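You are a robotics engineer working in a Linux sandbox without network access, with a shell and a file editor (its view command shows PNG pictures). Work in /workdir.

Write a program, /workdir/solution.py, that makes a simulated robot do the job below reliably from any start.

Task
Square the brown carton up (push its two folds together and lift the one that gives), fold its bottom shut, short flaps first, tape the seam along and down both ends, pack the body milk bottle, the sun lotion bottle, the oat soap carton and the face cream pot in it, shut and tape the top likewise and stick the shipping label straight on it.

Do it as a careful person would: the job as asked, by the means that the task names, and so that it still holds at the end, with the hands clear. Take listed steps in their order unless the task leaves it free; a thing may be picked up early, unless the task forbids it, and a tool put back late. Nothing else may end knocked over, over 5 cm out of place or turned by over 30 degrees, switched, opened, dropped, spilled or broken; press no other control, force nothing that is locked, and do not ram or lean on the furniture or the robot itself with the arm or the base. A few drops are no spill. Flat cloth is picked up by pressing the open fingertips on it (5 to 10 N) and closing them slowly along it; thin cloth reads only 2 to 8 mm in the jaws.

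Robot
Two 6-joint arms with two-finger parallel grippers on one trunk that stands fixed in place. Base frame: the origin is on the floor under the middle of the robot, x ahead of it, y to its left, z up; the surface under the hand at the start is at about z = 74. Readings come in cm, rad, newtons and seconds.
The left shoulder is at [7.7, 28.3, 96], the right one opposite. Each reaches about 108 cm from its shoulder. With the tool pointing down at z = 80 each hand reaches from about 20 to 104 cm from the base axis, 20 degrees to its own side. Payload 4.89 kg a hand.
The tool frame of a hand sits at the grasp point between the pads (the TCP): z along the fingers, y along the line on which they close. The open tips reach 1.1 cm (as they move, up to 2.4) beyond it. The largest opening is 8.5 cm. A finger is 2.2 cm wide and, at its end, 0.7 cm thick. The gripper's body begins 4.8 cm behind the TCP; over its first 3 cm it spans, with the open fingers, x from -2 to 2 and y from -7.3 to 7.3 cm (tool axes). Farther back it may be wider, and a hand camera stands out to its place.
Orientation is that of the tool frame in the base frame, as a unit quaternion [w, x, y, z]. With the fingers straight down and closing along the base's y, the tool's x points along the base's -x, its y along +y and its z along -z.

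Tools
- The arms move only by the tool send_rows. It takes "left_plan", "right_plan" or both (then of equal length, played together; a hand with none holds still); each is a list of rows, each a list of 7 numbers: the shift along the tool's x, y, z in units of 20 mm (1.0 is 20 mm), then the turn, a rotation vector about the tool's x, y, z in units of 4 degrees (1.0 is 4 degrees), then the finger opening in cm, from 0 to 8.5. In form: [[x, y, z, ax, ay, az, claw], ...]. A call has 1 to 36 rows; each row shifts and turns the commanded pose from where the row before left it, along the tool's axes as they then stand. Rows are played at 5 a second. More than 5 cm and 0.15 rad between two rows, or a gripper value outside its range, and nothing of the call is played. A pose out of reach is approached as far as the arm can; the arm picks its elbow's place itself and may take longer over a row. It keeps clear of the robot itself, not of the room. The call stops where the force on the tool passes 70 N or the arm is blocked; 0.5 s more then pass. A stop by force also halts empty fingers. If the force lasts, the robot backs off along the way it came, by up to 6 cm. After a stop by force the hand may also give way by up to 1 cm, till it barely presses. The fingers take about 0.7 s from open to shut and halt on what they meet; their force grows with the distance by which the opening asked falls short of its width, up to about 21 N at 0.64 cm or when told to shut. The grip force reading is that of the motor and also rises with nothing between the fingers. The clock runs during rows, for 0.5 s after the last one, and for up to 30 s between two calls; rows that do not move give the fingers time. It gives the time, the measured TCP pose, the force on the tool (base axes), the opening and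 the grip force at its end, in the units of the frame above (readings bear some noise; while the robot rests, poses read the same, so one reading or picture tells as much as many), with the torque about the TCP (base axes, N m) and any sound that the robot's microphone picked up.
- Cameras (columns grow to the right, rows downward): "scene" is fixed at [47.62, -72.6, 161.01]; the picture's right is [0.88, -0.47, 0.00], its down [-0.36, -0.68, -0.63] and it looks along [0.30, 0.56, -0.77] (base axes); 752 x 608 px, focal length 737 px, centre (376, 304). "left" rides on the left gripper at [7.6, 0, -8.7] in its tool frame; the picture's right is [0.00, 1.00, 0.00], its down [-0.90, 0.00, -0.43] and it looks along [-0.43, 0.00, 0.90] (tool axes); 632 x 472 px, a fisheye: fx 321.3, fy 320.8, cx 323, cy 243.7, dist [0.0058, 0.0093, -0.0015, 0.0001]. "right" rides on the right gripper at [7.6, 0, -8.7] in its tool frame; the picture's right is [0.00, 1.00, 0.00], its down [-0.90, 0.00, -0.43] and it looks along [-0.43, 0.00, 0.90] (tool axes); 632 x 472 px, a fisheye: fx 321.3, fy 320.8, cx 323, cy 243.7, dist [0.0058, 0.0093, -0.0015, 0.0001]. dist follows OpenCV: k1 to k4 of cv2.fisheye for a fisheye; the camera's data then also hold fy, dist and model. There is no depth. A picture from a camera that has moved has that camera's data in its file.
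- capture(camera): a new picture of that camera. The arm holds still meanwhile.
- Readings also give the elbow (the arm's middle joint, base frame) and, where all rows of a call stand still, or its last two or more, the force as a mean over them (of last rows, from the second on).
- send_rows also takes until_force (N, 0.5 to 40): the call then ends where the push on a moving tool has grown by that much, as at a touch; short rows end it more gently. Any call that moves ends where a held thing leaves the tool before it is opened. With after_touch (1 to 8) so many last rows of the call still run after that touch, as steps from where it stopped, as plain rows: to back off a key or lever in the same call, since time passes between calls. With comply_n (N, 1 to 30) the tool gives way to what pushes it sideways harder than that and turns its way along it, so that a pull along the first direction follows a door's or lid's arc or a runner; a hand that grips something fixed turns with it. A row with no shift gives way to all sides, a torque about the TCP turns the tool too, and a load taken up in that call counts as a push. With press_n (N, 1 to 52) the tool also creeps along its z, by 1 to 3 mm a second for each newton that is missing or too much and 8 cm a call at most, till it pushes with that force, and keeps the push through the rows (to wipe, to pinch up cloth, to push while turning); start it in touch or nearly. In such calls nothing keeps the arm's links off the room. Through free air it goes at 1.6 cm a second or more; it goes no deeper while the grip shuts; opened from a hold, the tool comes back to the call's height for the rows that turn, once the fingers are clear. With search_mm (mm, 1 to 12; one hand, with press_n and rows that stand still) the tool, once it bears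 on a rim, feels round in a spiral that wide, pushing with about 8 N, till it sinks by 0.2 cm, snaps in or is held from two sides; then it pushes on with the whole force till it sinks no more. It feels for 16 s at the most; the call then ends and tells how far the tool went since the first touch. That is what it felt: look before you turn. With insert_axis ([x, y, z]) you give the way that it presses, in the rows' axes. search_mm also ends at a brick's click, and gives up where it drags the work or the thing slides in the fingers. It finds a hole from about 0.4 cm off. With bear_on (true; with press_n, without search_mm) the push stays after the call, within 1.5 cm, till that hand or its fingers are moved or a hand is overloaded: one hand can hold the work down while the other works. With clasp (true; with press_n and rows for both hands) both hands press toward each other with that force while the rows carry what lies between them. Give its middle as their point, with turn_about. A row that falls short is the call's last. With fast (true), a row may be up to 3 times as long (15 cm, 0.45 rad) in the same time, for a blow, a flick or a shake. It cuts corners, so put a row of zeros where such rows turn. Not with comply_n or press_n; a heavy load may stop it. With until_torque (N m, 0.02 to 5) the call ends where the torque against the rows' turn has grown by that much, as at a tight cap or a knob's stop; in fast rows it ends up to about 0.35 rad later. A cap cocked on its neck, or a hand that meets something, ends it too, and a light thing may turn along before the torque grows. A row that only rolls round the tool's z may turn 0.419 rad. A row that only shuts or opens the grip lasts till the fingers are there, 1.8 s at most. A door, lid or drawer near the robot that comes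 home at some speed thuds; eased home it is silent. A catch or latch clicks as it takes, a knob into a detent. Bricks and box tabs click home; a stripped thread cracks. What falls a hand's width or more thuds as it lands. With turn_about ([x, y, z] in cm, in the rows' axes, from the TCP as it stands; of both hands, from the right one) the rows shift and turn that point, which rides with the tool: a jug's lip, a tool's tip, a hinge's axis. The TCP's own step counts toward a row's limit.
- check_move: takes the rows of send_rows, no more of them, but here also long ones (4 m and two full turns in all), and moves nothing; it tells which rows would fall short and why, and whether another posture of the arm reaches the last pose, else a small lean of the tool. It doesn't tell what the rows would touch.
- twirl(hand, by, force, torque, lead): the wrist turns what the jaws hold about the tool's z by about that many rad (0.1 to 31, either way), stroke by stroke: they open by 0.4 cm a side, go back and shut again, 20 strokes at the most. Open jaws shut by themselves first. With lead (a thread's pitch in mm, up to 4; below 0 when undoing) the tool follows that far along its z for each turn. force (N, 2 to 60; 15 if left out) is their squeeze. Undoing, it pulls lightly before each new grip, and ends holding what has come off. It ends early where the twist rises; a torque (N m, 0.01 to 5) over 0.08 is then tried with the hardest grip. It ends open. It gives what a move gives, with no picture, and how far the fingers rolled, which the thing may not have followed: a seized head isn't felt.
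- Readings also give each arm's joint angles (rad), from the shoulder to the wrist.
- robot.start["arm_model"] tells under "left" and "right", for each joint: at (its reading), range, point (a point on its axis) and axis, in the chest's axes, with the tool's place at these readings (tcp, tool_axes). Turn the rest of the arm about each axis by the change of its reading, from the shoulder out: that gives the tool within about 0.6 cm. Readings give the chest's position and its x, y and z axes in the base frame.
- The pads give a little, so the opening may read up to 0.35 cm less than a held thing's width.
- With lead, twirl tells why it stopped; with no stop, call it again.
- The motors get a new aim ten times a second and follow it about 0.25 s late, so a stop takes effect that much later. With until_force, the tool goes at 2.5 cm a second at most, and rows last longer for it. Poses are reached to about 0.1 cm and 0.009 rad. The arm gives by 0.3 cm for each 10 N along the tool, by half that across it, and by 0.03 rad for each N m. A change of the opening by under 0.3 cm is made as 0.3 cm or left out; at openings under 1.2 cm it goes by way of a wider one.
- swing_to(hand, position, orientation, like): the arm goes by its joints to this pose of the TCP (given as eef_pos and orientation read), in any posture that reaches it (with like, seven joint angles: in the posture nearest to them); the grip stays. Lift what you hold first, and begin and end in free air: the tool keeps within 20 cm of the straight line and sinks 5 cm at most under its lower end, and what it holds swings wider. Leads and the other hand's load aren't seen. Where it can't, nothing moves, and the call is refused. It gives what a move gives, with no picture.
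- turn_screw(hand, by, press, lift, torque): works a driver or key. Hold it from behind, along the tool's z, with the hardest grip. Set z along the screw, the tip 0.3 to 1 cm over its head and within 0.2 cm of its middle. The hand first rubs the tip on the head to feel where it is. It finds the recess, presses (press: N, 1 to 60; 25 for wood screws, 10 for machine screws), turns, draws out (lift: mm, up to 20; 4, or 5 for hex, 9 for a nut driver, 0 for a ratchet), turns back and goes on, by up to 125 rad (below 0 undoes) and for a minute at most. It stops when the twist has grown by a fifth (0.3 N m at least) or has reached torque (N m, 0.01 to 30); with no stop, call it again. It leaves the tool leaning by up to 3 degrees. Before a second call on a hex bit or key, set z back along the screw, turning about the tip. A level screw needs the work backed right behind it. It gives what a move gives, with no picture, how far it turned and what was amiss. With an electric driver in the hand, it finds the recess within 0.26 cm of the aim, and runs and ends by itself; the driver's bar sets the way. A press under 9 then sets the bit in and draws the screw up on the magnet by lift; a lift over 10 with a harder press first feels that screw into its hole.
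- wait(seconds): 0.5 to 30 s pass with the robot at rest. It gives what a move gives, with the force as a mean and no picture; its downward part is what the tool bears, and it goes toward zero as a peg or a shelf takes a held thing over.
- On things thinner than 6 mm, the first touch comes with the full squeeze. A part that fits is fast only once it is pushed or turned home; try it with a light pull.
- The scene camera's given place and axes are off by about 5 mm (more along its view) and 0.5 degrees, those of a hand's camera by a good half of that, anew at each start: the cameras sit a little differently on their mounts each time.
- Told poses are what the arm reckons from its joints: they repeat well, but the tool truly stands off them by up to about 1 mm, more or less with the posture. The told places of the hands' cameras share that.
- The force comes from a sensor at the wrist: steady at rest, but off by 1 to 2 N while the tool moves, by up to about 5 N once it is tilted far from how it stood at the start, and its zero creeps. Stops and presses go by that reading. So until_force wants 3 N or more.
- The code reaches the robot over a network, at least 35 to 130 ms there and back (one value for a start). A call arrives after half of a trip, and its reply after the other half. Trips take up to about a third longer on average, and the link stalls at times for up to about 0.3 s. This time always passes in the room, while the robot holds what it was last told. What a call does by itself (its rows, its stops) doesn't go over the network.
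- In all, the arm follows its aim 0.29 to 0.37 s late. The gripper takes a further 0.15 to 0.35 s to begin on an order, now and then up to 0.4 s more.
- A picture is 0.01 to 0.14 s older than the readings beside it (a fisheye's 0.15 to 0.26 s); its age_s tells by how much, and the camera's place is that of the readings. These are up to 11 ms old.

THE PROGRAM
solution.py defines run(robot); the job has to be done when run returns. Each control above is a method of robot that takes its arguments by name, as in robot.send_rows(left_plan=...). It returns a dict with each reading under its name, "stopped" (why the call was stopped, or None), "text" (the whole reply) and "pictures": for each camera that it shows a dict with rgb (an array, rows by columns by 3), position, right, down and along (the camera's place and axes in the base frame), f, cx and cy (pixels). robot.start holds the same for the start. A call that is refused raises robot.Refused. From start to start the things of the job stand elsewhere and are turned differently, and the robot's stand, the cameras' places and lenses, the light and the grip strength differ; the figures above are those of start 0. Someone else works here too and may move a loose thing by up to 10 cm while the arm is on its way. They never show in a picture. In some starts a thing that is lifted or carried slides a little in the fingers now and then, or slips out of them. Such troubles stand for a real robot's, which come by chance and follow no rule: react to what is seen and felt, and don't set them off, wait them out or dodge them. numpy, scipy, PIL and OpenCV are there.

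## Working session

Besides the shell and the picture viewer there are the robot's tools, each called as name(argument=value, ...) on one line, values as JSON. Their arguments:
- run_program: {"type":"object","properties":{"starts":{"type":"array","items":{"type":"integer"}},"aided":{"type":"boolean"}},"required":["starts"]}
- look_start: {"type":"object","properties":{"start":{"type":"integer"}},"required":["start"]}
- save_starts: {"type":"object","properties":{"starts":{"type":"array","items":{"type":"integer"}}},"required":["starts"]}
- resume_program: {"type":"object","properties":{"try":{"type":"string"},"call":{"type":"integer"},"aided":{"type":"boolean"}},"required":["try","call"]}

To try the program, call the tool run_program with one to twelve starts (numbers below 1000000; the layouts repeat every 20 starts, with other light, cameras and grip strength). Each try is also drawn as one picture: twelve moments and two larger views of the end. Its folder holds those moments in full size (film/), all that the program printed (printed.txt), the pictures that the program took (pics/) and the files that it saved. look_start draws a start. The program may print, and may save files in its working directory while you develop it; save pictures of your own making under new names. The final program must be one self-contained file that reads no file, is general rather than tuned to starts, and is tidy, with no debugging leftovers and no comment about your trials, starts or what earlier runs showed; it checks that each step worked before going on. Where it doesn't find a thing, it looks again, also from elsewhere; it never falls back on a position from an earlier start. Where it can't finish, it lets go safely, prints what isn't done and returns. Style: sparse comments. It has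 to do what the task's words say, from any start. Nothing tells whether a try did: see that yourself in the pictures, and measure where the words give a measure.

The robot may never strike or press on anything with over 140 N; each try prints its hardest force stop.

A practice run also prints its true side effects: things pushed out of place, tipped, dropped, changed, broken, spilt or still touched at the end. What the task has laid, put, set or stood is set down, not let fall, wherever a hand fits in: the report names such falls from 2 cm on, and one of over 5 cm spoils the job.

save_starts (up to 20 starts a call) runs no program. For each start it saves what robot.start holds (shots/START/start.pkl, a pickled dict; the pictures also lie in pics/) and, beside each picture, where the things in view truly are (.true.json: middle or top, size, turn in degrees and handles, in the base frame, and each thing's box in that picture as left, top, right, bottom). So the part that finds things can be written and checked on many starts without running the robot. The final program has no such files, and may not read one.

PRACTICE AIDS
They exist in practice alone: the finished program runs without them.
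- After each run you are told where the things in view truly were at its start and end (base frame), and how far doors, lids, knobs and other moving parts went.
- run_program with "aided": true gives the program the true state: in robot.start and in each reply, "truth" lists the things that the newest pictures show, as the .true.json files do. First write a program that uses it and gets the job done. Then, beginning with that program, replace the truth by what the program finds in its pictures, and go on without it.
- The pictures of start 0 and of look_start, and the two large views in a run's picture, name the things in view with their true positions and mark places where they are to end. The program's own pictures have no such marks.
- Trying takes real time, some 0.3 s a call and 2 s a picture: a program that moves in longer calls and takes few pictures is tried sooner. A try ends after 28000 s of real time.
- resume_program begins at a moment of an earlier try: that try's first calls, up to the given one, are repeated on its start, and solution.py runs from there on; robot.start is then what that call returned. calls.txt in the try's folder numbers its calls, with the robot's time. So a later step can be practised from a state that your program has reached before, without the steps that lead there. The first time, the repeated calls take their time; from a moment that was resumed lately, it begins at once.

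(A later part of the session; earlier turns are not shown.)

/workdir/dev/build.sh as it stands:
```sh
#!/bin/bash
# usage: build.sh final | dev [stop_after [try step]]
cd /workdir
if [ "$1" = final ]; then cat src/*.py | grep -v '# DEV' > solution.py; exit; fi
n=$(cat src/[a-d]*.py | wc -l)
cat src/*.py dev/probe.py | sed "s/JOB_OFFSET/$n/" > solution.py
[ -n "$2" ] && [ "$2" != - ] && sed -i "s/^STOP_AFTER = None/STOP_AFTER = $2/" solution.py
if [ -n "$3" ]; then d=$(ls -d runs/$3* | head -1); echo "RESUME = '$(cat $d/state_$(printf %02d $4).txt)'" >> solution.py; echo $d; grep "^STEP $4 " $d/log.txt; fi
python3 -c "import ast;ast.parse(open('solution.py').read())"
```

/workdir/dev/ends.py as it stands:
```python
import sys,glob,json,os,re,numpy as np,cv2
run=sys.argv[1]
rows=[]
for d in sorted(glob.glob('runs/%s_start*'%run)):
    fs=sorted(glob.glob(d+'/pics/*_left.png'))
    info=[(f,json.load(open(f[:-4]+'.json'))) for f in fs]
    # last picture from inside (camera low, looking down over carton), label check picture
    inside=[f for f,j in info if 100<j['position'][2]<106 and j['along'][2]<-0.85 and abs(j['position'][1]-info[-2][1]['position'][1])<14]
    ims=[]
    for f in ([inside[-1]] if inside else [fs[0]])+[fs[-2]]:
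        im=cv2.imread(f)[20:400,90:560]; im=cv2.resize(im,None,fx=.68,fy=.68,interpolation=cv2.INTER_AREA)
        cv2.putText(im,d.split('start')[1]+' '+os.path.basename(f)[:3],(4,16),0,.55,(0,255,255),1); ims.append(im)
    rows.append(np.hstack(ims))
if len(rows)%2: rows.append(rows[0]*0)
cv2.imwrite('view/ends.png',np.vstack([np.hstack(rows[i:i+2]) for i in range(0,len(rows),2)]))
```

View /workdir/view/m.png

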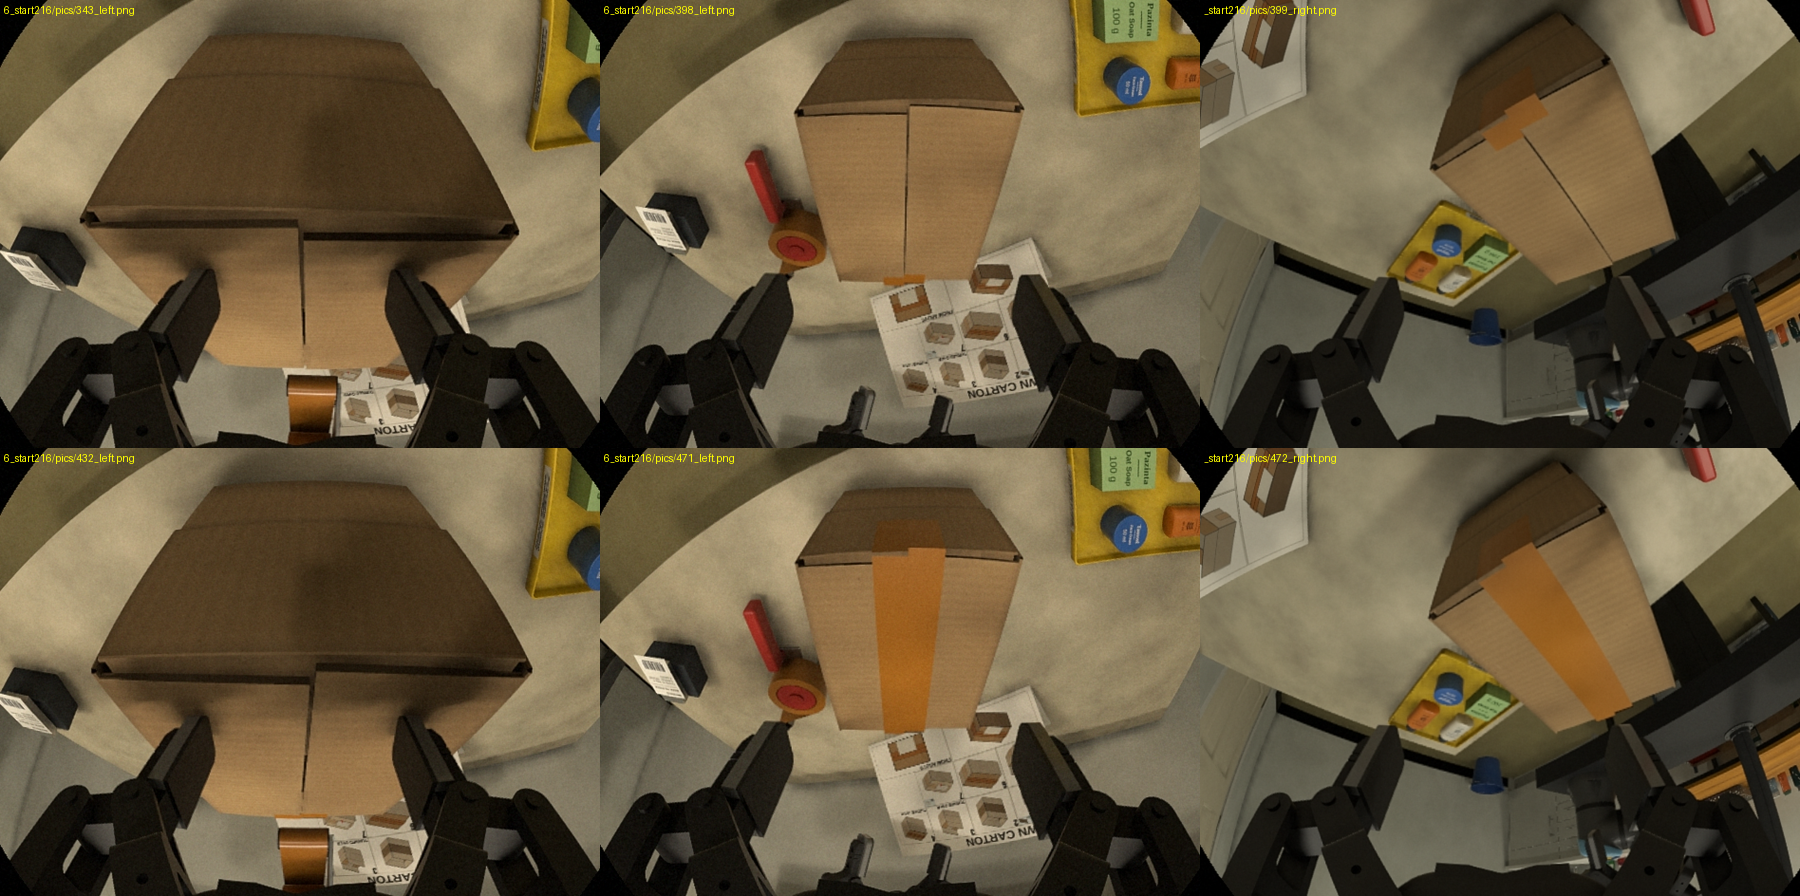

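```bash
cd /workdir && dev/build.sh final && awk 'length>120' solution.py | wc -l && python3 -c "import solution" && wc -l solution.py && grep -n "DEV\|SHARE" solution.py; cp -r src src_057; cp solution.py dev/final_057.py
```

```text
0
1344 solution.py
```

run_program(starts=[220,221,222,223,224,225,226,227,228,229])

```text
start 220: the program ran to its end; ended at 878 s after 417 calls; force stops 0; side effects: none; picture: runs/057_start220/film.png
truly, at the start (base frame, cm): brown carton middle [74.5, 5.7, 74.2], turned -61.0 degrees; body milk bottle middle [78.8, 45.1, 75.7], turned -87.0 degrees; brown carton inside top [70.6, 3.5, 81.8], turned -61.0 degrees; sun lotion bottle middle [79.3, 36.7, 75.7], turned -87.0 degrees; oat soap carton middle [64.8, 44.4, 75.9], turned -87.0 degrees; face cream pot middle [65.2, 36.0, 76.4], turned -87.0 degrees; shipping label middle [73.2, -47.4, 81.5], turned -62.0 degrees; yellow kit tray middle [72.5, 40.6, 74.9], turned -87.0 degrees; brown carton back bottom flap middle [74.1, -11.8, 75.1], turned to 0.0 degrees (shut 90.0, open 0.0); brown carton front bottom flap middle [66.8, 1.3, 74.2], turned to 0.0 degrees (shut 90.0, open 0.0); brown carton left bottom flap middle [65.4, 4.6, 74.8], turned to 0.0 degrees (shut 90.0, open 0.0); red tape gun middle [79.0, -26.9, 76.9], turned -9.0 degrees; brown carton back wall middle [81.9, -7.4, 75.1], turned to 178.0 degrees (shut 90.0, open 0.0); brown carton left wall middle [72.8, 8.7, 74.8], turned to 2.0 degrees (shut 90.0, open 0.0); label feeder middle [75.4, -46.2, 77.7], turned -62.0 degrees
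truly, at the end (base frame, cm): brown carton middle [61.3, -6.2, 79.2], turned 158.0 degrees; shipping label middle [62.9, -2.0, 84.5], turned -112.0 degrees; brown carton back top flap middle [65.0, 4.7, 84.3], turned to 90.3 degrees (shut 90.0, open 0.0); brown carton left top flap middle [70.6, -1.9, 83.9], turned to 90.0 degrees (shut 90.0, open 0.0); brown carton front top flap middle [62.7, -2.7, 84.3], turned to 90.3 degrees (shut 90.0, open 0.0); brown carton right top flap middle [57.1, 3.9, 83.9], turned to 90.5 degrees (shut 90.0, open 0.0); brown carton back wall middle [66.5, 8.3, 79.2], turned to 92.6 degrees (shut 90.0, open 0.0); red tape gun middle [79.2, -27.2, 76.9], turned -4.0 degrees; brown carton left wall middle [74.2, -3.2, 79.2], turned to 87.4 degrees (shut 90.0, open 0.0)
truly, parts that move: brown carton back bottom flap turns from 90 (shut) to 0 (open) degrees: 0 at the start, 0 to 90.3 on the way, 90 at the end; brown carton front bottom flap turns from 90 (shut) to 0 (open) degrees: 0 at the start, 0 to 90.3 on the way, 90 at the end; brown carton left bottom flap turns from 90 (shut) to 0 (open) degrees: 0 at the start, -0.2 to 150 on the way, 89.7 at the end; brown carton back wall turns from 90 (shut) to 0 (open) degrees: 178 at the start, 45 to 178 on the way, 92.6 at the end; brown carton left wall turns from 90 (shut) to 0 (open) degrees: 2 at the start, 2 to 135 on the way, 87.4 at the end; brown carton left top flap turns from 90 (shut) to 0 (open) degrees: 0 at the start, 0 to 147.2 on the way, 90 at the end; brown carton front top flap turns from 90 (shut) to 0 (open) degrees: 0 at the start, -105.2 to 90.3 on the way, 90.3 at the end; brown carton back top flap turns from 90 (shut) to 0 (open) degrees: 0 at the start, -106.9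 to 90.3 on the way, 90.3 at the end
The carton is packed, taped and labelled.

start 221: the program ran to its end; ended at 878 s after 411 calls; force stops 0; side effects: none; picture: runs/057_start221/film.png
truly, at the start (base frame, cm): brown carton middle [62.9, 5.1, 74.2], turned -64.0 degrees; body milk bottle middle [71.4, 31.4, 75.7], turned 138.0 degrees; brown carton inside top [58.9, 3.1, 81.8], turned -64.0 degrees; sun lotion bottle middle [65.2, 37.0, 75.7], turned 138.0 degrees; oat soap carton middle [80.8, 41.8, 75.9], turned 138.0 degrees; face cream pot middle [74.6, 47.4, 76.4], turned 138.0 degrees; shipping label middle [60.9, -48.5, 81.5], turned -78.0 degrees; brown carton back bottom flap middle [61.4, -12.3, 75.1], turned to 0.0 degrees (shut 90.0, open 0.0); red tape gun middle [66.0, -30.6, 76.9], turned 10.0 degrees; brown carton back wall middle [69.4, -8.4, 75.1], turned to 178.0 degrees (shut 90.0, open 0.0); yellow kit tray middle [72.7, 39.0, 74.9], turned 138.0 degrees; brown carton back top flap middle [77.4, -4.5, 75.1], turned to 0.0 degrees (shut 90.0, open 0.0); brown carton front bottom flap middle [54.9, 1.2, 74.2], turned to 0.0 degrees (shut 90.0, open 0.0); brown carton left bottom flap middle [53.7, 4.5, 74.8], turned to 0.0 degrees (shut 90.0, open 0.0); brown carton left wall middle [61.4, 8.2, 74.8], turned to 2.0 degrees (shut 90.0, open 0.0); label feeder middle [63.4, -47.9, 77.7], turned -78.0 degrees
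truly, at the end (base frame, cm): brown carton middle [57.9, -7.0, 79.2], turned 159.0 degrees; shipping label middle [59.5, -2.8, 84.5], turned -111.0 degrees; brown carton back top flap middle [61.4, 4.0, 84.3], turned to 90.2 degrees (shut 90.0, open 0.0); brown carton left top flap middle [67.1, -2.5, 83.9], turned to 89.9 degrees (shut 90.0, open 0.0); brown carton front top flap middle [59.2, -3.4, 84.3], turned to 90.3 degrees (shut 90.0, open 0.0); brown carton right top flap middle [53.5, 3.1, 83.9], turned to 90.0 degrees (shut 90.0, open 0.0); brown carton back wall middle [62.7, 7.6, 79.2], turned to 92.6 degrees (shut 90.0, open 0.0); red tape gun middle [66.1, -30.3, 76.9], turned 12.0 degrees; brown carton left wall middle [70.8, -3.7, 79.2], turned to 87.4 degrees (shut 90.0, open 0.0)
truly, parts that move: brown carton back bottom flap turns from 90 (shut) to 0 (open) degrees: 0 at the start, 0 to 90.3 on the way, 90 at the end; brown carton back wall turns from 90 (shut) to 0 (open) degrees: 178 at the start, 45 to 178 on the way, 92.6 at the end; brown carton back top flap turns from 90 (shut) to 0 (open) degrees: 0 at the start, -105.6 to 90.3 on the way, 90.2 at the end; brown carton front bottom flap turns from 90 (shut) to 0 (open) degrees: 0 at the start, 0 to 90.3 on the way, 90 at the end; brown carton left bottom flap turns from 90 (shut) to 0 (open) degrees: 0 at the start, 0 to 148.6 on the way, 89.7 at the end; brown carton left wall turns from 90 (shut) to 0 (open) degrees: 2 at the start, 2 to 135 on the way, 87.4 at the end; brown carton left top flap turns from 90 (shut) to 0 (open) degrees: 0 at the start, 0 to 146.6 on the way, 89.9 at the end; brown carton front top flap turns from 90 (shut) to 0 (open) degrees: 0 at the start, -105.3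 to 90.3 on the way, 90.3 at the end
The carton is packed, taped and labelled.

start 222: the program ran to its end; ended at 859 s after 407 calls; force stops 0; side effects: none; picture: runs/057_start222/film.png
truly, at the start (base frame, cm): brown carton middle [57.5, 10.9, 74.2], turned -75.0 degrees; body milk bottle middle [67.9, 41.9, 75.7], turned -153.0 degrees; brown carton inside top [53.2, 9.7, 81.8], turned -75.0 degrees; sun lotion bottle middle [60.4, 38.2, 75.7], turned -153.0 degrees; oat soap carton middle [61.6, 54.5, 75.9], turned -153.0 degrees; face cream pot middle [54.1, 50.7, 76.4], turned -153.0 degrees; shipping label middle [55.0, -43.9, 81.5], turned -92.0 degrees; yellow kit tray middle [61.2, 45.9, 74.9], turned -153.0 degrees; brown carton back bottom flap middle [52.7, -5.9, 75.1], turned to 0.0 degrees (shut 90.0, open 0.0); brown carton right bottom flap middle [54.0, -9.2, 74.4], turned to -0.0 degrees (shut 90.0, open 0.0); brown carton back wall middle [61.3, -3.6, 75.1], turned to 178.0 degrees (shut 90.0, open 0.0); brown carton right wall middle [62.2, -7.0, 74.4], turned to 2.0 degrees (shut 90.0, open 0.0); red tape gun middle [56.3, -25.0, 76.9], turned 13.0 degrees; brown carton back top flap middle [69.9, -1.3, 75.1], turned to 0.0 degrees (shut 90.0, open 0.0); brown carton right top flap middle [70.4, -4.8, 74.4], turned to -0.0 degrees (shut 90.0, open 0.0); brown carton front bottom flap middle [48.9, 8.6, 74.2], turned to 0.0 degrees (shut 90.0, open 0.0)
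truly, at the end (base frame, cm): brown carton middle [58.6, -7.9, 79.2], turned 159.0 degrees; shipping label middle [60.5, -3.6, 84.5], turned -111.0 degrees; brown carton left top flap middle [67.9, -3.3, 83.9], turned to 90.0 degrees (shut 90.0, open 0.0); brown carton front top flap middle [60.0, -4.3, 84.3], turned to 90.3 degrees (shut 90.0, open 0.0); brown carton back top flap middle [62.2, 3.1, 84.3], turned to 90.3 degrees (shut 90.0, open 0.0); brown carton right top flap middle [54.2, 2.1, 83.9], turned to 90.0 degrees (shut 90.0, open 0.0); brown carton back wall middle [63.5, 6.7, 79.2], turned to 92.2 degrees (shut 90.0, open 0.0); red tape gun middle [56.3, -24.9, 76.9], turned 12.0 degrees; brown carton left wall middle [71.5, -4.5, 79.2], turned to 87.8 degrees (shut 90.0, open 0.0)
truly, parts that move: brown carton back bottom flap turns from 90 (shut) to 0 (open) degrees: 0 at the start, 0 to 90.3 on the way, 90 at the end; brown carton right bottom flap turns from 90 (shut) to 0 (open) degrees: -0 at the start, -0.4 to 149.8 on the way, 89.7 at the end; brown carton back wall turns from 90 (shut) to 0 (open) degrees: 178 at the start, 45 to 178 on the way, 92.2 at the end; brown carton right wall turns from 90 (shut) to 0 (open) degrees: 2 at the start, 2 to 135 on the way, 87.8 at the end; brown carton back top flap turns from 90 (shut) to 0 (open) degrees: 0 at the start, -104.4 to 90.3 on the way, 90.3 at the end; brown carton right top flap turns from 90 (shut) to 0 (open) degrees: -0 at the start, -0 to 148.6 on the way, 90 at the end; brown carton front bottom flap turns from 90 (shut) to 0 (open) degrees: 0 at the start, 0 to 90.3 on the way, 90 at the end; brown carton left top flap turns from 90 (shut) to 0 (open) degrees: 0 at the start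, 0 to 147.6 on the way, 90 at the end
The carton is packed, taped and labelled.

start 223: the program ran to its end; ended at 950 s after 439 calls; force stops 0; side effects: none; picture: runs/057_start223/film.png
truly, at the start (base frame, cm): brown carton middle [64.4, 21.7, 74.2], turned -34.0 degrees; body milk bottle middle [69.8, 50.4, 75.7], turned 83.0 degrees; brown carton inside top [62.0, 18.0, 81.8], turned -34.0 degrees; sun lotion bottle middle [70.7, 58.8, 75.7], turned 83.0 degrees; oat soap carton middle [83.7, 48.8, 75.9], turned 83.0 degrees; face cream pot middle [84.7, 57.2, 76.4], turned 83.0 degrees; shipping label middle [60.2, -33.0, 81.5], turned -95.0 degrees; brown carton front bottom flap middle [59.5, 14.3, 74.2], turned to 0.0 degrees (shut 90.0, open 0.0); brown carton left bottom flap middle [56.8, 16.6, 74.8], turned to 0.0 degrees (shut 90.0, open 0.0); brown carton back bottom flap middle [72.0, 6.0, 75.1], turned to 0.0 degrees (shut 90.0, open 0.0); red tape gun middle [65.8, -13.5, 76.9], turned 23.0 degrees; brown carton left wall middle [61.5, 23.7, 74.8], turned to 2.0 degrees (shut 90.0, open 0.0); brown carton back wall middle [76.9, 13.4, 75.1], turned to 178.0 degrees (shut 90.0, open 0.0); brown carton left top flap middle [66.2, 30.8, 74.8], turned to 0.0 degrees (shut 90.0, open 0.0); brown carton front top flap middle [69.3, 29.1, 74.2], turned to 0.0 degrees (shut 90.0, open 0.0); brown carton back top flap middle [81.8, 20.8, 75.1], turned to 0.0 degrees (shut 90.0, open 0.0)
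truly, at the end (base frame, cm): brown carton middle [57.5, 3.1, 79.2], turned 159.0 degrees; shipping label middle [59.1, 7.6, 84.5], turned -111.0 degrees; brown carton back top flap middle [61.0, 14.1, 84.3], turned to 90.3 degrees (shut 90.0, open 0.0); brown carton left top flap middle [66.7, 7.6, 83.9], turned to 90.0 degrees (shut 90.0, open 0.0); brown carton front top flap middle [58.8, 6.7, 84.3], turned to 90.3 degrees (shut 90.0, open 0.0); brown carton right top flap middle [53.1, 13.2, 83.9], turned to 90.0 degrees (shut 90.0, open 0.0); brown carton back wall middle [62.4, 17.7, 79.2], turned to 92.5 degrees (shut 90.0, open 0.0); brown carton left wall middle [70.4, 6.4, 79.2], turned to 87.5 degrees (shut 90.0, open 0.0); red tape gun middle [65.9, -13.3, 76.9], turned 24.0 degrees; label feeder middle [62.7, -33.2, 77.7], turned -95.0 degrees
truly, parts that move: brown carton front bottom flap turns from 90 (shut) to 0 (open) degrees: 0 at the start, 0 to 90.3 on the way, 90 at the end; brown carton left bottom flap turns from 90 (shut) to 0 (open) degrees: 0 at the start, 0 to 148.4 on the way, 89.7 at the end; brown carton back bottom flap turns from 90 (shut) to 0 (open) degrees: 0 at the start, 0 to 90.3 on the way, 90 at the end; brown carton left wall turns from 90 (shut) to 0 (open) degrees: 2 at the start, 2 to 134.9 on the way, 87.5 at the end; brown carton back wall turns from 90 (shut) to 0 (open) degrees: 178 at the start, 45.1 to 178 on the way, 92.5 at the end; brown carton left top flap turns from 90 (shut) to 0 (open) degrees: 0 at the start, 0 to 145.9 on the way, 90 at the end; brown carton front top flap turns from 90 (shut) to 0 (open) degrees: 0 at the start, -105.5 to 90.3 on the way, 90.3 at the end; brown carton back top flap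 turns from 90 (shut) to 0 (open) degrees: 0 at the start, -106.7 to 90.3 on the way, 90.3 at the end
Trying again: the thing slipped out of the fingers
The carton is packed, taped and labelled.

start 224: the program ran to its end; ended at 853 s after 410 calls; force stops 0; side effects: none; picture: runs/057_start224/film.png
truly, at the start (base frame, cm): brown carton middle [62.6, 7.0, 74.2], turned -94.0 degrees; body milk bottle middle [72.1, 38.3, 75.7], turned -167.0 degrees; brown carton inside top [58.1, 7.4, 81.8], turned -94.0 degrees; sun lotion bottle middle [63.9, 36.4, 75.7], turned -167.0 degrees; oat soap carton middle [69.0, 52.0, 75.9], turned -167.0 degrees; face cream pot middle [60.8, 50.1, 76.4], turned -167.0 degrees; shipping label middle [60.1, -43.4, 81.5], turned -86.0 degrees; brown carton back wall middle [61.4, -7.9, 75.1], turned to 178.0 degrees (shut 90.0, open 0.0); brown carton back top flap middle [70.3, -8.6, 75.1], turned to 0.0 degrees (shut 90.0, open 0.0); brown carton back bottom flap middle [52.6, -7.3, 75.1], turned to 0.0 degrees (shut 90.0, open 0.0); yellow kit tray middle [66.5, 43.8, 74.9], turned -167.0 degrees; brown carton front top flap middle [71.4, 6.3, 74.2], turned to 0.0 degrees (shut 90.0, open 0.0); brown carton left wall middle [62.9, 10.5, 74.8], turned to 2.0 degrees (shut 90.0, open 0.0); brown carton left top flap middle [71.3, 9.9, 74.8], turned to 0.0 degrees (shut 90.0, open 0.0); brown carton front bottom flap middle [53.7, 7.7, 74.2], turned to 0.0 degrees (shut 90.0, open 0.0); red tape gun middle [69.2, -26.6, 76.9], turned 3.0 degrees
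truly, at the end (base frame, cm): brown carton middle [57.9, -7.1, 79.2], turned 160.0 degrees; shipping label middle [59.6, -2.8, 84.5], turned -109.0 degrees; brown carton back top flap middle [61.1, 4.0, 84.3], turned to 90.3 degrees (shut 90.0, open 0.0); brown carton left top flap middle [67.0, -2.3, 83.9], turned to 90.0 degrees (shut 90.0, open 0.0); brown carton front top flap middle [59.1, -3.5, 84.3], turned to 90.3 degrees (shut 90.0, open 0.0); red tape gun middle [69.2, -26.5, 76.9], turned 3.0 degrees; brown carton back wall middle [62.4, 7.6, 79.2], turned to 92.5 degrees (shut 90.0, open 0.0); brown carton right top flap middle [53.2, 2.9, 83.9], turned to 90.0 degrees (shut 90.0, open 0.0); brown carton left wall middle [70.7, -3.5, 79.2], turned to 87.5 degrees (shut 90.0, open 0.0)
truly, parts that move: brown carton back wall turns from 90 (shut) to 0 (open) degrees: 178 at the start, 45 to 178 on the way, 92.5 at the end; brown carton back top flap turns from 90 (shut) to 0 (open) degrees: 0 at the start, -105.9 to 90.3 on the way, 90.3 at the end; brown carton back bottom flap turns from 90 (shut) to 0 (open) degrees: 0 at the start, 0 to 90.3 on the way, 90 at the end; brown carton front top flap turns from 90 (shut) to 0 (open) degrees: 0 at the start, -106.4 to 90.3 on the way, 90.3 at the end; brown carton left wall turns from 90 (shut) to 0 (open) degrees: 2 at the start, 2 to 135 on the way, 87.5 at the end; brown carton left top flap turns from 90 (shut) to 0 (open) degrees: 0 at the start, 0 to 146.3 on the way, 90 at the end; brown carton front bottom flap turns from 90 (shut) to 0 (open) degrees: 0 at the start, 0 to 90.3 on the way, 90 at the end; brown carton left bottom flap turns from 90 (shut) to 0 (open) degrees: 0 at the start, -0.3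 to 148.8 on the way, 89.7 at the end
The carton is packed, taped and labelled.

start 225: the program ran to its end; ended at 1026 s after 492 calls; force stops 0; side effects: none; picture: runs/057_start225/film.png
truly, at the start (base frame, cm): brown carton middle [64.2, 13.2, 74.2], turned -110.0 degrees; body milk bottle middle [62.4, 37.9, 75.7], turned 120.0 degrees; brown carton inside top [60.0, 14.7, 81.8], turned -110.0 degrees; sun lotion bottle middle [58.2, 45.1, 75.7], turned 120.0 degrees; oat soap carton middle [74.6, 44.9, 75.9], turned 120.0 degrees; face cream pot middle [70.4, 52.1, 76.4], turned 120.0 degrees; shipping label middle [63.2, -39.1, 81.5], turned -115.0 degrees; yellow kit tray middle [66.0, 44.8, 74.9], turned 120.0 degrees; brown carton back wall middle [59.0, -0.9, 75.1], turned to 178.0 degrees (shut 90.0, open 0.0); brown carton right wall middle [57.8, -4.2, 74.4], turned to 2.0 degrees (shut 90.0, open 0.0); brown carton back bottom flap middle [50.6, 2.2, 75.1], turned to 0.0 degrees (shut 90.0, open 0.0); brown carton right bottom flap middle [49.8, -1.2, 74.4], turned to -0.0 degrees (shut 90.0, open 0.0); brown carton back top flap middle [67.3, -3.9, 75.1], turned to 0.0 degrees (shut 90.0, open 0.0); brown carton right top flap middle [65.7, -7.1, 74.4], turned to -0.0 degrees (shut 90.0, open 0.0); red tape gun middle [69.0, -21.5, 76.9], turned 3.0 degrees; brown carton left bottom flap middle [57.4, 19.4, 74.8], turned to 0.0 degrees (shut 90.0, open 0.0)
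truly, at the end (base frame, cm): brown carton middle [57.8, -7.0, 79.2], turned 160.0 degrees; shipping label middle [59.2, -2.8, 84.5], turned -111.0 degrees; brown carton back top flap middle [61.2, 4.1, 84.3], turned to 90.2 degrees (shut 90.0, open 0.0); brown carton left top flap middle [67.0, -2.3, 83.9], turned to 89.9 degrees (shut 90.0, open 0.0); brown carton front top flap middle [59.1, -3.4, 84.3], turned to 90.3 degrees (shut 90.0, open 0.0); red tape gun middle [69.0, -21.4, 76.9], turned 2.0 degrees; brown carton back wall middle [62.5, 7.7, 79.2], turned to 92.6 degrees (shut 90.0, open 0.0); brown carton right top flap middle [53.3, 3.0, 83.9], turned to 89.9 degrees (shut 90.0, open 0.0); brown carton left wall middle [70.7, -3.5, 79.2], turned to 87.4 degrees (shut 90.0, open 0.0); label feeder middle [65.5, -40.2, 77.7], turned -115.0 degrees
truly, parts that move: brown carton back wall turns from 90 (shut) to 0 (open) degrees: 178 at the start, 45 to 178 on the way, 92.6 at the end; brown carton right wall turns from 90 (shut) to 0 (open) degrees: 2 at the start, 2 to 135 on the way, 87.4 at the end; brown carton back bottom flap turns from 90 (shut) to 0 (open) degrees: 0 at the start, -0.6 to 90.4 on the way, 90 at the end; brown carton right bottom flap turns from 90 (shut) to 0 (open) degrees: -0 at the start, -0.4 to 151 on the way, 89.7 at the end; brown carton back top flap turns from 90 (shut) to 0 (open) degrees: 0 at the start, -106.4 to 90.3 on the way, 90.2 at the end; brown carton right top flap turns from 90 (shut) to 0 (open) degrees: -0 at the start, -0 to 145.3 on the way, 89.9 at the end; brown carton left bottom flap turns from 90 (shut) to 0 (open) degrees: 0 at the start, 0 to 148.8 on the way, 89.7 at the end; brown carton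 left wall turns from 90 (shut) to 0 (open) degrees: 2 at the start, 2 to 135 on the way, 87.4 at the end
Trying again: the thing slipped out of the fingers
Trying again: the end of the tape gun's handle wasn't free
The carton is packed, taped and labelled.

start 226: the program ran to its end; ended at 864 s after 411 calls; force stops 0; side effects: none; picture: runs/057_start226/film.png
truly, at the start (base frame, cm): brown carton middle [65.6, 1.6, 74.2], turned -116.0 degrees; body milk bottle middle [67.1, 38.4, 75.7], turned -2.0 degrees; brown carton inside top [61.6, 3.6, 81.8], turned -116.0 degrees; sun lotion bottle middle [75.5, 38.1, 75.7], turned -2.0 degrees; oat soap carton middle [66.7, 24.3, 75.9], turned -2.0 degrees; face cream pot middle [75.1, 24.1, 76.4], turned -2.0 degrees; shipping label middle [62.3, -50.9, 81.5], turned -83.0 degrees; brown carton back top flap middle [66.9, -15.8, 75.1], turned to 0.0 degrees (shut 90.0, open 0.0); brown carton back wall middle [58.9, -11.8, 75.1], turned to 178.0 degrees (shut 90.0, open 0.0); brown carton right top flap middle [65.0, -18.7, 74.4], turned to -0.0 degrees (shut 90.0, open 0.0); brown carton right wall middle [57.4, -15.0, 74.4], turned to 2.0 degrees (shut 90.0, open 0.0); red tape gun middle [67.5, -32.5, 76.9], turned 14.0 degrees; brown carton right bottom flap middle [49.8, -11.2, 74.4], turned to -0.0 degrees (shut 90.0, open 0.0); brown carton back bottom flap middle [51.0, -7.9, 75.1], turned to 0.0 degrees (shut 90.0, open 0.0); yellow kit tray middle [71.1, 31.7, 74.9], turned -2.0 degrees; brown carton front top flap middle [73.5, -2.3, 74.2], turned to 0.0 degrees (shut 90.0, open 0.0)
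truly, at the end (base frame, cm): brown carton middle [57.1, -6.9, 79.2], turned 160.0 degrees; shipping label middle [58.6, -2.4, 84.5], turned -110.0 degrees; brown carton left top flap middle [66.3, -2.2, 83.9], turned to 89.9 degrees (shut 90.0, open 0.0); brown carton back top flap middle [60.5, 4.2, 84.3], turned to 90.3 degrees (shut 90.0, open 0.0); brown carton front top flap middle [58.5, -3.3, 84.3], turned to 90.2 degrees (shut 90.0, open 0.0); red tape gun middle [67.7, -32.0, 76.9], turned 16.0 degrees; brown carton back wall middle [61.8, 7.8, 79.2], turned to 92.6 degrees (shut 90.0, open 0.0); brown carton left wall middle [70.0, -3.4, 79.2], turned to 87.4 degrees (shut 90.0, open 0.0); brown carton right top flap middle [52.6, 3.1, 83.9], turned to 89.9 degrees (shut 90.0, open 0.0); yellow kit tray middle [71.1, 31.7, 74.9], turned -2.0 degrees
truly, parts that move: brown carton back top flap turns from 90 (shut) to 0 (open) degrees: 0 at the start, -105.6 to 90.3 on the way, 90.3 at the end; brown carton back wall turns from 90 (shut) to 0 (open) degrees: 178 at the start, 45 to 178 on the way, 92.6 at the end; brown carton right top flap turns from 90 (shut) to 0 (open) degrees: -0 at the start, -0 to 146.7 on the way, 89.9 at the end; brown carton right wall turns from 90 (shut) to 0 (open) degrees: 2 at the start, 2 to 135 on the way, 87.4 at the end; brown carton right bottom flap turns from 90 (shut) to 0 (open) degrees: -0 at the start, -0.1 to 148.5 on the way, 89.7 at the end; brown carton back bottom flap turns from 90 (shut) to 0 (open) degrees: 0 at the start, 0 to 90.3 on the way, 90 at the end; brown carton front top flap turns from 90 (shut) to 0 (open) degrees: 0 at the start, -106.1 to 90.3 on the way, 90.2 at the end; brown carton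 left wall turns from 90 (shut) to 0 (open) degrees: 2 at the start, 2 to 135 on the way, 87.4 at the end
The carton is packed, taped and labelled.

start 227: the program ran to its end; ended at 904 s after 430 calls; force stops 0; side effects: none; picture: runs/057_start227/film.png
truly, at the start (base frame, cm): brown carton middle [56.7, 2.3, 74.2], turned -72.0 degrees; body milk bottle middle [64.1, 24.9, 75.7], turned 84.0 degrees; brown carton inside top [52.4, 0.9, 81.8], turned -72.0 degrees; sun lotion bottle middle [65.0, 33.2, 75.7], turned 84.0 degrees; oat soap carton middle [78.1, 23.4, 75.9], turned 84.0 degrees; face cream pot middle [79.0, 31.8, 76.4], turned 84.0 degrees; shipping label middle [67.5, -53.2, 81.5], turned -70.0 degrees; brown carton back bottom flap middle [52.8, -14.7, 75.1], turned to 0.0 degrees (shut 90.0, open 0.0); brown carton right bottom flap middle [54.3, -18.0, 74.4], turned to -0.0 degrees (shut 90.0, open 0.0); brown carton back wall middle [61.3, -12.0, 75.1], turned to 178.0 degrees (shut 90.0, open 0.0); brown carton right wall middle [62.4, -15.4, 74.4], turned to 2.0 degrees (shut 90.0, open 0.0); red tape gun middle [62.7, -34.8, 76.9], turned -3.0 degrees; brown carton right top flap middle [70.5, -12.7, 74.4], turned to -0.0 degrees (shut 90.0, open 0.0); brown carton back top flap middle [69.7, -9.3, 75.1], turned to 0.0 degrees (shut 90.0, open 0.0); yellow kit tray middle [71.1, 28.4, 74.9], turned 84.0 degrees; brown carton front bottom flap middle [48.2, -0.5, 74.2], turned to 0.0 degrees (shut 90.0, open 0.0)
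truly, at the end (base frame, cm): brown carton middle [57.2, -7.1, 79.2], turned 159.0 degrees; shipping label middle [58.9, -2.5, 84.5], turned -111.0 degrees; brown carton back top flap middle [60.8, 3.9, 84.3], turned to 90.2 degrees (shut 90.0, open 0.0); brown carton left top flap middle [66.5, -2.6, 83.9], turned to 89.9 degrees (shut 90.0, open 0.0); brown carton front top flap middle [58.6, -3.5, 84.3], turned to 90.2 degrees (shut 90.0, open 0.0); brown carton back wall middle [62.2, 7.5, 79.2], turned to 92.5 degrees (shut 90.0, open 0.0); brown carton right top flap middle [52.9, 3.0, 83.9], turned to 89.9 degrees (shut 90.0, open 0.0); brown carton left wall middle [70.2, -3.8, 79.2], turned to 87.5 degrees (shut 90.0, open 0.0); red tape gun middle [63.0, -34.5, 76.9], turned -2.0 degrees; yellow kit tray middle [71.1, 28.4, 74.9], turned 84.0 degrees
truly, parts that move: brown carton back bottom flap turns from 90 (shut) to 0 (open) degrees: 0 at the start, 0 to 90.4 on the way, 90 at the end; brown carton right bottom flap turns from 90 (shut) to 0 (open) degrees: -0 at the start, -0.2 to 150.9 on the way, 89.7 at the end; brown carton back wall turns from 90 (shut) to 0 (open) degrees: 178 at the start, 45 to 178 on the way, 92.5 at the end; brown carton right wall turns from 90 (shut) to 0 (open) degrees: 2 at the start, 2 to 135 on the way, 87.5 at the end; brown carton right top flap turns from 90 (shut) to 0 (open) degrees: -0 at the start, -0 to 147.7 on the way, 89.9 at the end; brown carton back top flap turns from 90 (shut) to 0 (open) degrees: 0 at the start, -105.5 to 90.3 on the way, 90.2 at the end; brown carton front bottom flap turns from 90 (shut) to 0 (open) degrees: 0 at the start, 0 to 90.3 on the way, 90 at the end; brown carton left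 wall turns from 90 (shut) to 0 (open) degrees: 2 at the start, 2 to 135 on the way, 87.5 at the end
The carton is packed, taped and labelled.

start 228: the program ran to its end; ended at 928 s after 450 calls; force stops 0; side effects: none; picture: runs/057_start228/film.png
truly, at the start (base frame, cm): brown carton middle [54.8, 6.2, 74.2], turned -90.0 degrees; body milk bottle middle [70.2, 44.4, 75.7], turned -35.0 degrees; brown carton inside top [50.3, 6.2, 81.8], turned -90.0 degrees; sun lotion bottle middle [77.1, 39.6, 75.7], turned -35.0 degrees; oat soap carton middle [62.2, 32.8, 75.9], turned -35.0 degrees; face cream pot middle [69.1, 28.0, 76.4], turned -35.0 degrees; shipping label middle [56.3, -44.0, 81.5], turned -90.0 degrees; brown carton back top flap middle [63.7, -8.8, 75.1], turned to 0.0 degrees (shut 90.0, open 0.0); brown carton back wall middle [54.8, -8.8, 75.1], turned to 178.0 degrees (shut 90.0, open 0.0); red tape gun middle [56.8, -29.5, 76.9], turned 0.0 degrees; brown carton back bottom flap middle [45.9, -8.8, 75.1], turned to 0.0 degrees (shut 90.0, open 0.0); brown carton front top flap middle [63.7, 6.2, 74.2], turned to 0.0 degrees (shut 90.0, open 0.0); yellow kit tray middle [69.9, 36.6, 74.9], turned -35.0 degrees; brown carton left top flap middle [63.3, 9.7, 74.8], turned to 0.0 degrees (shut 90.0, open 0.0); brown carton left wall middle [54.8, 9.7, 74.8], turned to 2.0 degrees (shut 90.0, open 0.0); label feeder middle [58.8, -44.0, 77.7], turned -90.0 degrees
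truly, at the end (base frame, cm): brown carton middle [57.5, -6.7, 79.2], turned 159.0 degrees; shipping label middle [59.3, -2.5, 84.5], turned -111.0 degrees; brown carton back top flap middle [61.0, 4.3, 84.3], turned to 90.3 degrees (shut 90.0, open 0.0); brown carton left top flap middle [66.8, -2.2, 83.9], turned to 90.0 degrees (shut 90.0, open 0.0); brown carton front top flap middle [58.9, -3.2, 84.3], turned to 90.3 degrees (shut 90.0, open 0.0); brown carton right top flap middle [53.1, 3.3, 83.9], turned to 90.0 degrees (shut 90.0, open 0.0); brown carton back wall middle [62.4, 7.9, 79.2], turned to 92.6 degrees (shut 90.0, open 0.0); red tape gun middle [57.1, -29.5, 76.9], turned 1.0 degrees; brown carton left wall middle [70.4, -3.4, 79.2], turned to 87.4 degrees (shut 90.0, open 0.0)
truly, parts that move: brown carton back top flap turns from 90 (shut) to 0 (open) degrees: 0 at the start, -106.5 to 90.3 on the way, 90.3 at the end; brown carton back wall turns from 90 (shut) to 0 (open) degrees: 178 at the start, 45 to 178 on the way, 92.6 at the end; brown carton back bottom flap turns from 90 (shut) to 0 (open) degrees: 0 at the start, 0 to 90.3 on the way, 90 at the end; brown carton front top flap turns from 90 (shut) to 0 (open) degrees: 0 at the start, -105.7 to 90.3 on the way, 90.3 at the end; brown carton left top flap turns from 90 (shut) to 0 (open) degrees: 0 at the start, 0 to 146.9 on the way, 90 at the end; brown carton left wall turns from 90 (shut) to 0 (open) degrees: 2 at the start, 2 to 135 on the way, 87.4 at the end; brown carton left bottom flap turns from 90 (shut) to 0 (open) degrees: 0 at the start, -0.4 to 149.5 on the way, 89.7 at the end; brown carton front bottom flap turns from 90 (shut) to 0 (open) degrees: 0 at the start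, 0 to 90.3 on the way, 90 at the end
Trying again: the thing slipped out of the fingers
The carton is packed, taped and labelled.

start 229: the program ran to its end; ended at 833 s after 405 calls; force stops 0; side effects: none; picture: runs/057_start229/film.png
truly, at the start (base frame, cm): brown carton middle [57.1, 3.0, 74.2], turned -88.0 degrees; body milk bottle middle [53.7, 43.9, 75.7], turned 20.0 degrees; brown carton inside top [52.7, 2.9, 81.8], turned -88.0 degrees; sun lotion bottle middle [61.7, 46.7, 75.7], turned 20.0 degrees; oat soap carton middle [58.4, 30.6, 75.9], turned 20.0 degrees; face cream pot middle [66.3, 33.5, 76.4], turned 20.0 degrees; shipping label middle [57.6, -44.8, 81.5], turned -101.0 degrees; brown carton back wall middle [57.5, -12.0, 75.1], turned to 178.0 degrees (shut 90.0, open 0.0); brown carton back bottom flap middle [48.7, -12.2, 75.1], turned to 0.0 degrees (shut 90.0, open 0.0); brown carton right wall middle [57.6, -15.5, 74.4], turned to 2.0 degrees (shut 90.0, open 0.0); brown carton left wall middle [57.0, 6.5, 74.8], turned to 2.0 degrees (shut 90.0, open 0.0); brown carton back top flap middle [66.4, -11.7, 75.1], turned to 0.0 degrees (shut 90.0, open 0.0); brown carton front bottom flap middle [48.2, 2.7, 74.2], turned to 0.0 degrees (shut 90.0, open 0.0); brown carton right bottom flap middle [49.1, -15.7, 74.4], turned to -0.0 degrees (shut 90.0, open 0.0); brown carton left bottom flap middle [48.5, 6.3, 74.8], turned to 0.0 degrees (shut 90.0, open 0.0); brown carton front top flap middle [66.0, 3.2, 74.2], turned to 0.0 degrees (shut 90.0, open 0.0)
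truly, at the end (base frame, cm): brown carton middle [57.3, -6.6, 79.2], turned 160.0 degrees; shipping label middle [59.0, -2.5, 84.5], turned -111.0 degrees; brown carton back top flap middle [60.8, 4.4, 84.3], turned to 90.3 degrees (shut 90.0, open 0.0); brown carton left top flap middle [66.6, -1.9, 83.9], turned to 90.0 degrees (shut 90.0, open 0.0); brown carton front top flap middle [58.6, -3.0, 84.3], turned to 90.3 degrees (shut 90.0, open 0.0); brown carton back wall middle [62.1, 8.0, 79.2], turned to 91.8 degrees (shut 90.0, open 0.0); red tape gun middle [64.0, -29.5, 76.9], turned 0.0 degrees; brown carton right top flap middle [52.8, 3.3, 83.9], turned to 90.0 degrees (shut 90.0, open 0.0); brown carton left wall middle [70.2, -3.1, 79.2], turned to 88.2 degrees (shut 90.0, open 0.0)
truly, parts that move: brown carton back wall turns from 90 (shut) to 0 (open) degrees: 178 at the start, 45 to 178 on the way, 91.8 at the end; brown carton back bottom flap turns from 90 (shut) to 0 (open) degrees: 0 at the start, 0 to 90.3 on the way, 90 at the end; brown carton right wall turns from 90 (shut) to 0 (open) degrees: 2 at the start, 2 to 135 on the way, 88.2 at the end; brown carton left wall turns from 90 (shut) to 0 (open) degrees: 2 at the start, 2 to 135 on the way, 88.2 at the end; brown carton back top flap turns from 90 (shut) to 0 (open) degrees: 0 at the start, -105.8 to 90.3 on the way, 90.3 at the end; brown carton front bottom flap turns from 90 (shut) to 0 (open) degrees: 0 at the start, 0 to 90.3 on the way, 90 at the end; brown carton right bottom flap turns from 90 (shut) to 0 (open) degrees: -0 at the start, -0.1 to 150.2 on the way, 89.7 at the end; brown carton left bottom flap turns from 90 (shut) to 0 (open) degrees: 0 at the start, -0.2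 to 148.6 on the way, 89.7 at the end
The carton is packed, taped and labelled.
```

```bash
cd /workdir && python3 dev/ends.py 057 && cat dev/legs.py
```

```text
import glob,json,cv2,numpy as np,os,sys
rows=[]
for d in sys.argv[1:]:
    fs=sorted(glob.glob('runs/'+d+'/pics/*_left.png'))
    ims=[]
    for f in fs:
        j=json.load(open(f[:-4]+'.json')); n=int(os.path.basename(f)[:3]); r='runs/'+d+'/pics/%03d_right.png'%(n+1)
        if j['position'][0]<42 and j['along'][0]>0.6 and os.path.exists(r):
            for g in (f,r):
                im=cv2.imread(g)[0:300,160:480].copy(); cv2.putText(im,'%s %s'%(d[9:],os.path.basename(g)[:5]),(4,16),0,.55,(0,255,255),1); ims.append(im)
    rows.append(np.hstack(ims[:2]+ims[-2:]))
cv2.imwrite('view/legs.png',np.vstack(rows))
```

View /workdir/view/ends.png

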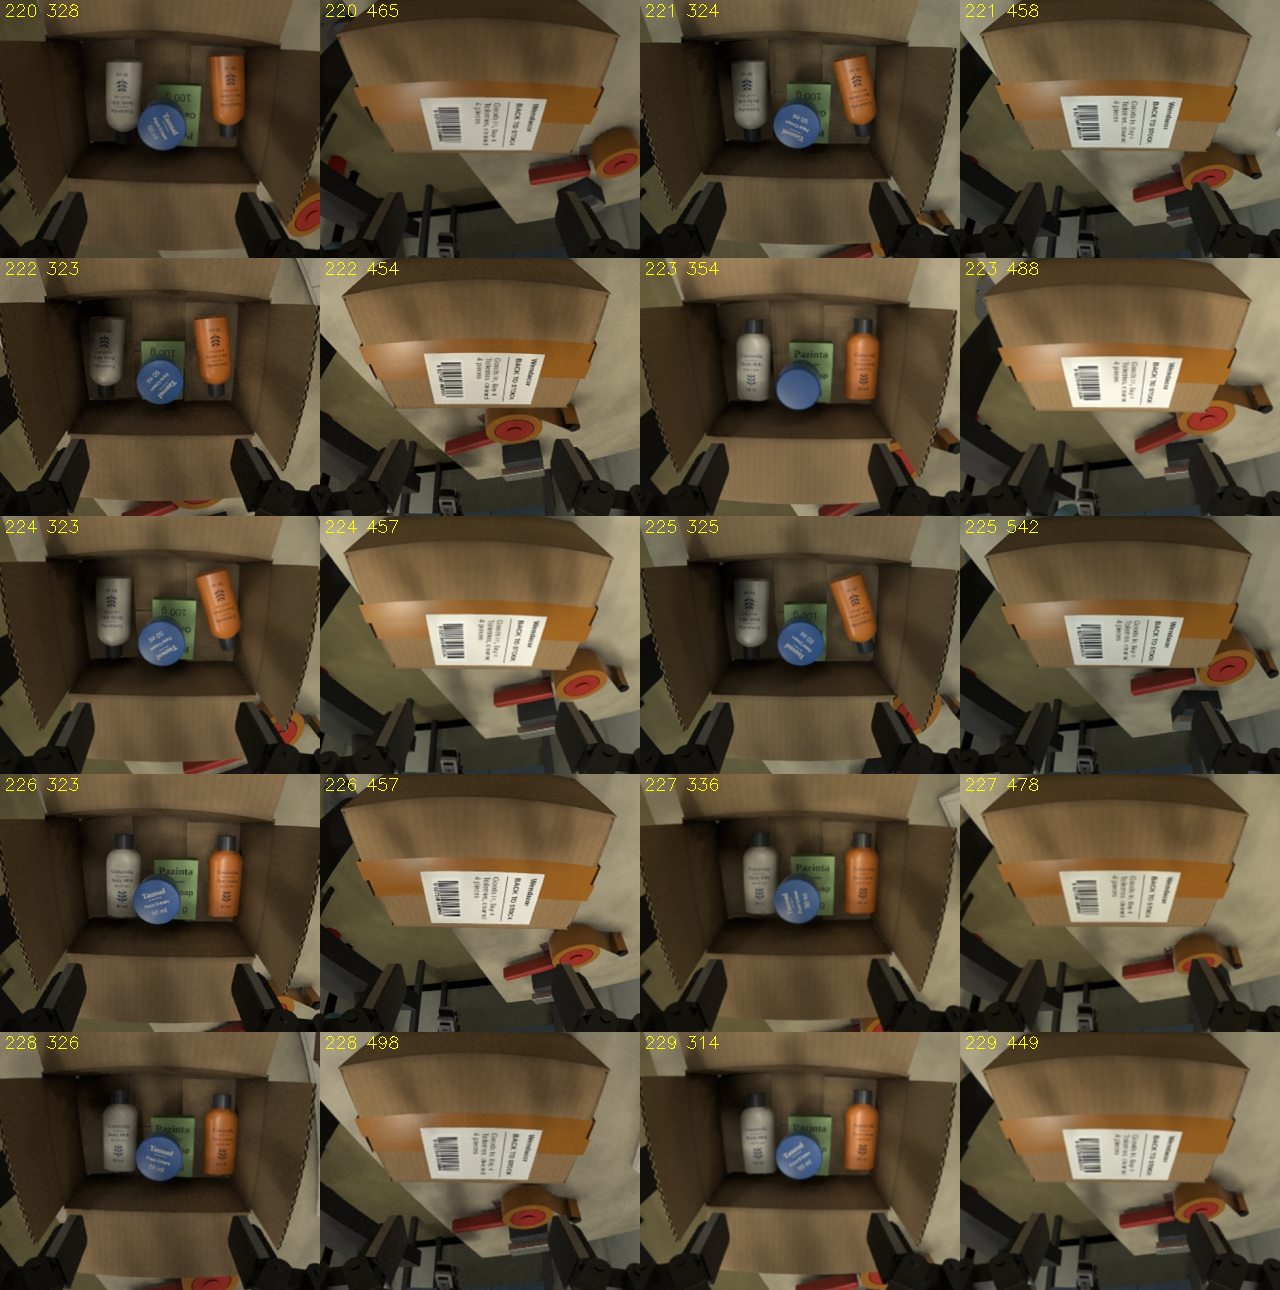

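```bash
cd /workdir && python3 dev/legs.py 057_start220 057_start221 057_start222 057_start223 057_start224 && cp view/legs.png view/l1.png && python3 dev/legs.py 057_start225 057_start226 057_start227 057_start228 057_start229 && python3 -c "
import cv2,numpy as np
a=np.hstack([cv2.imread('view/l1.png'),cv2.imread('view/legs.png')]); cv2.imwrite('view/legs.png',cv2.resize(a,None,fx=.75,fy=.75,interpolation=cv2.INTER_AREA))"; for s in 223 225 228; do echo == $s; grep -n -i "left the tool\|thud" runs/057_start$s/calls.txt | cut -c1-200; done; head -5 runs/057_start223/calls.txt
```

```text
== 223
== 225
== 228
1 3.7 s send_rows
2 4.8 s wait
3 4.9 s capture
4 5.0 s capture
5 7.5 s send_rowsTraceback (most recent call last):
  File "/workdir/dev/legs.py", line 11, in <module>
    rows.append(np.hstack(ims[:2]+ims[-2:]))
                ~~~~~~~~~^^^^^^^^^^^^^^^^^^
    return _nx.concatenate(arrs, 1, dtype=dtype, casting=casting)
           ~~~~~~~~~~~~~~~^^^^^^^^^^^^^^^^^^^^^^^^^^^^^^^^^^^^^^^
ValueError: need at least one array to concatenate
```

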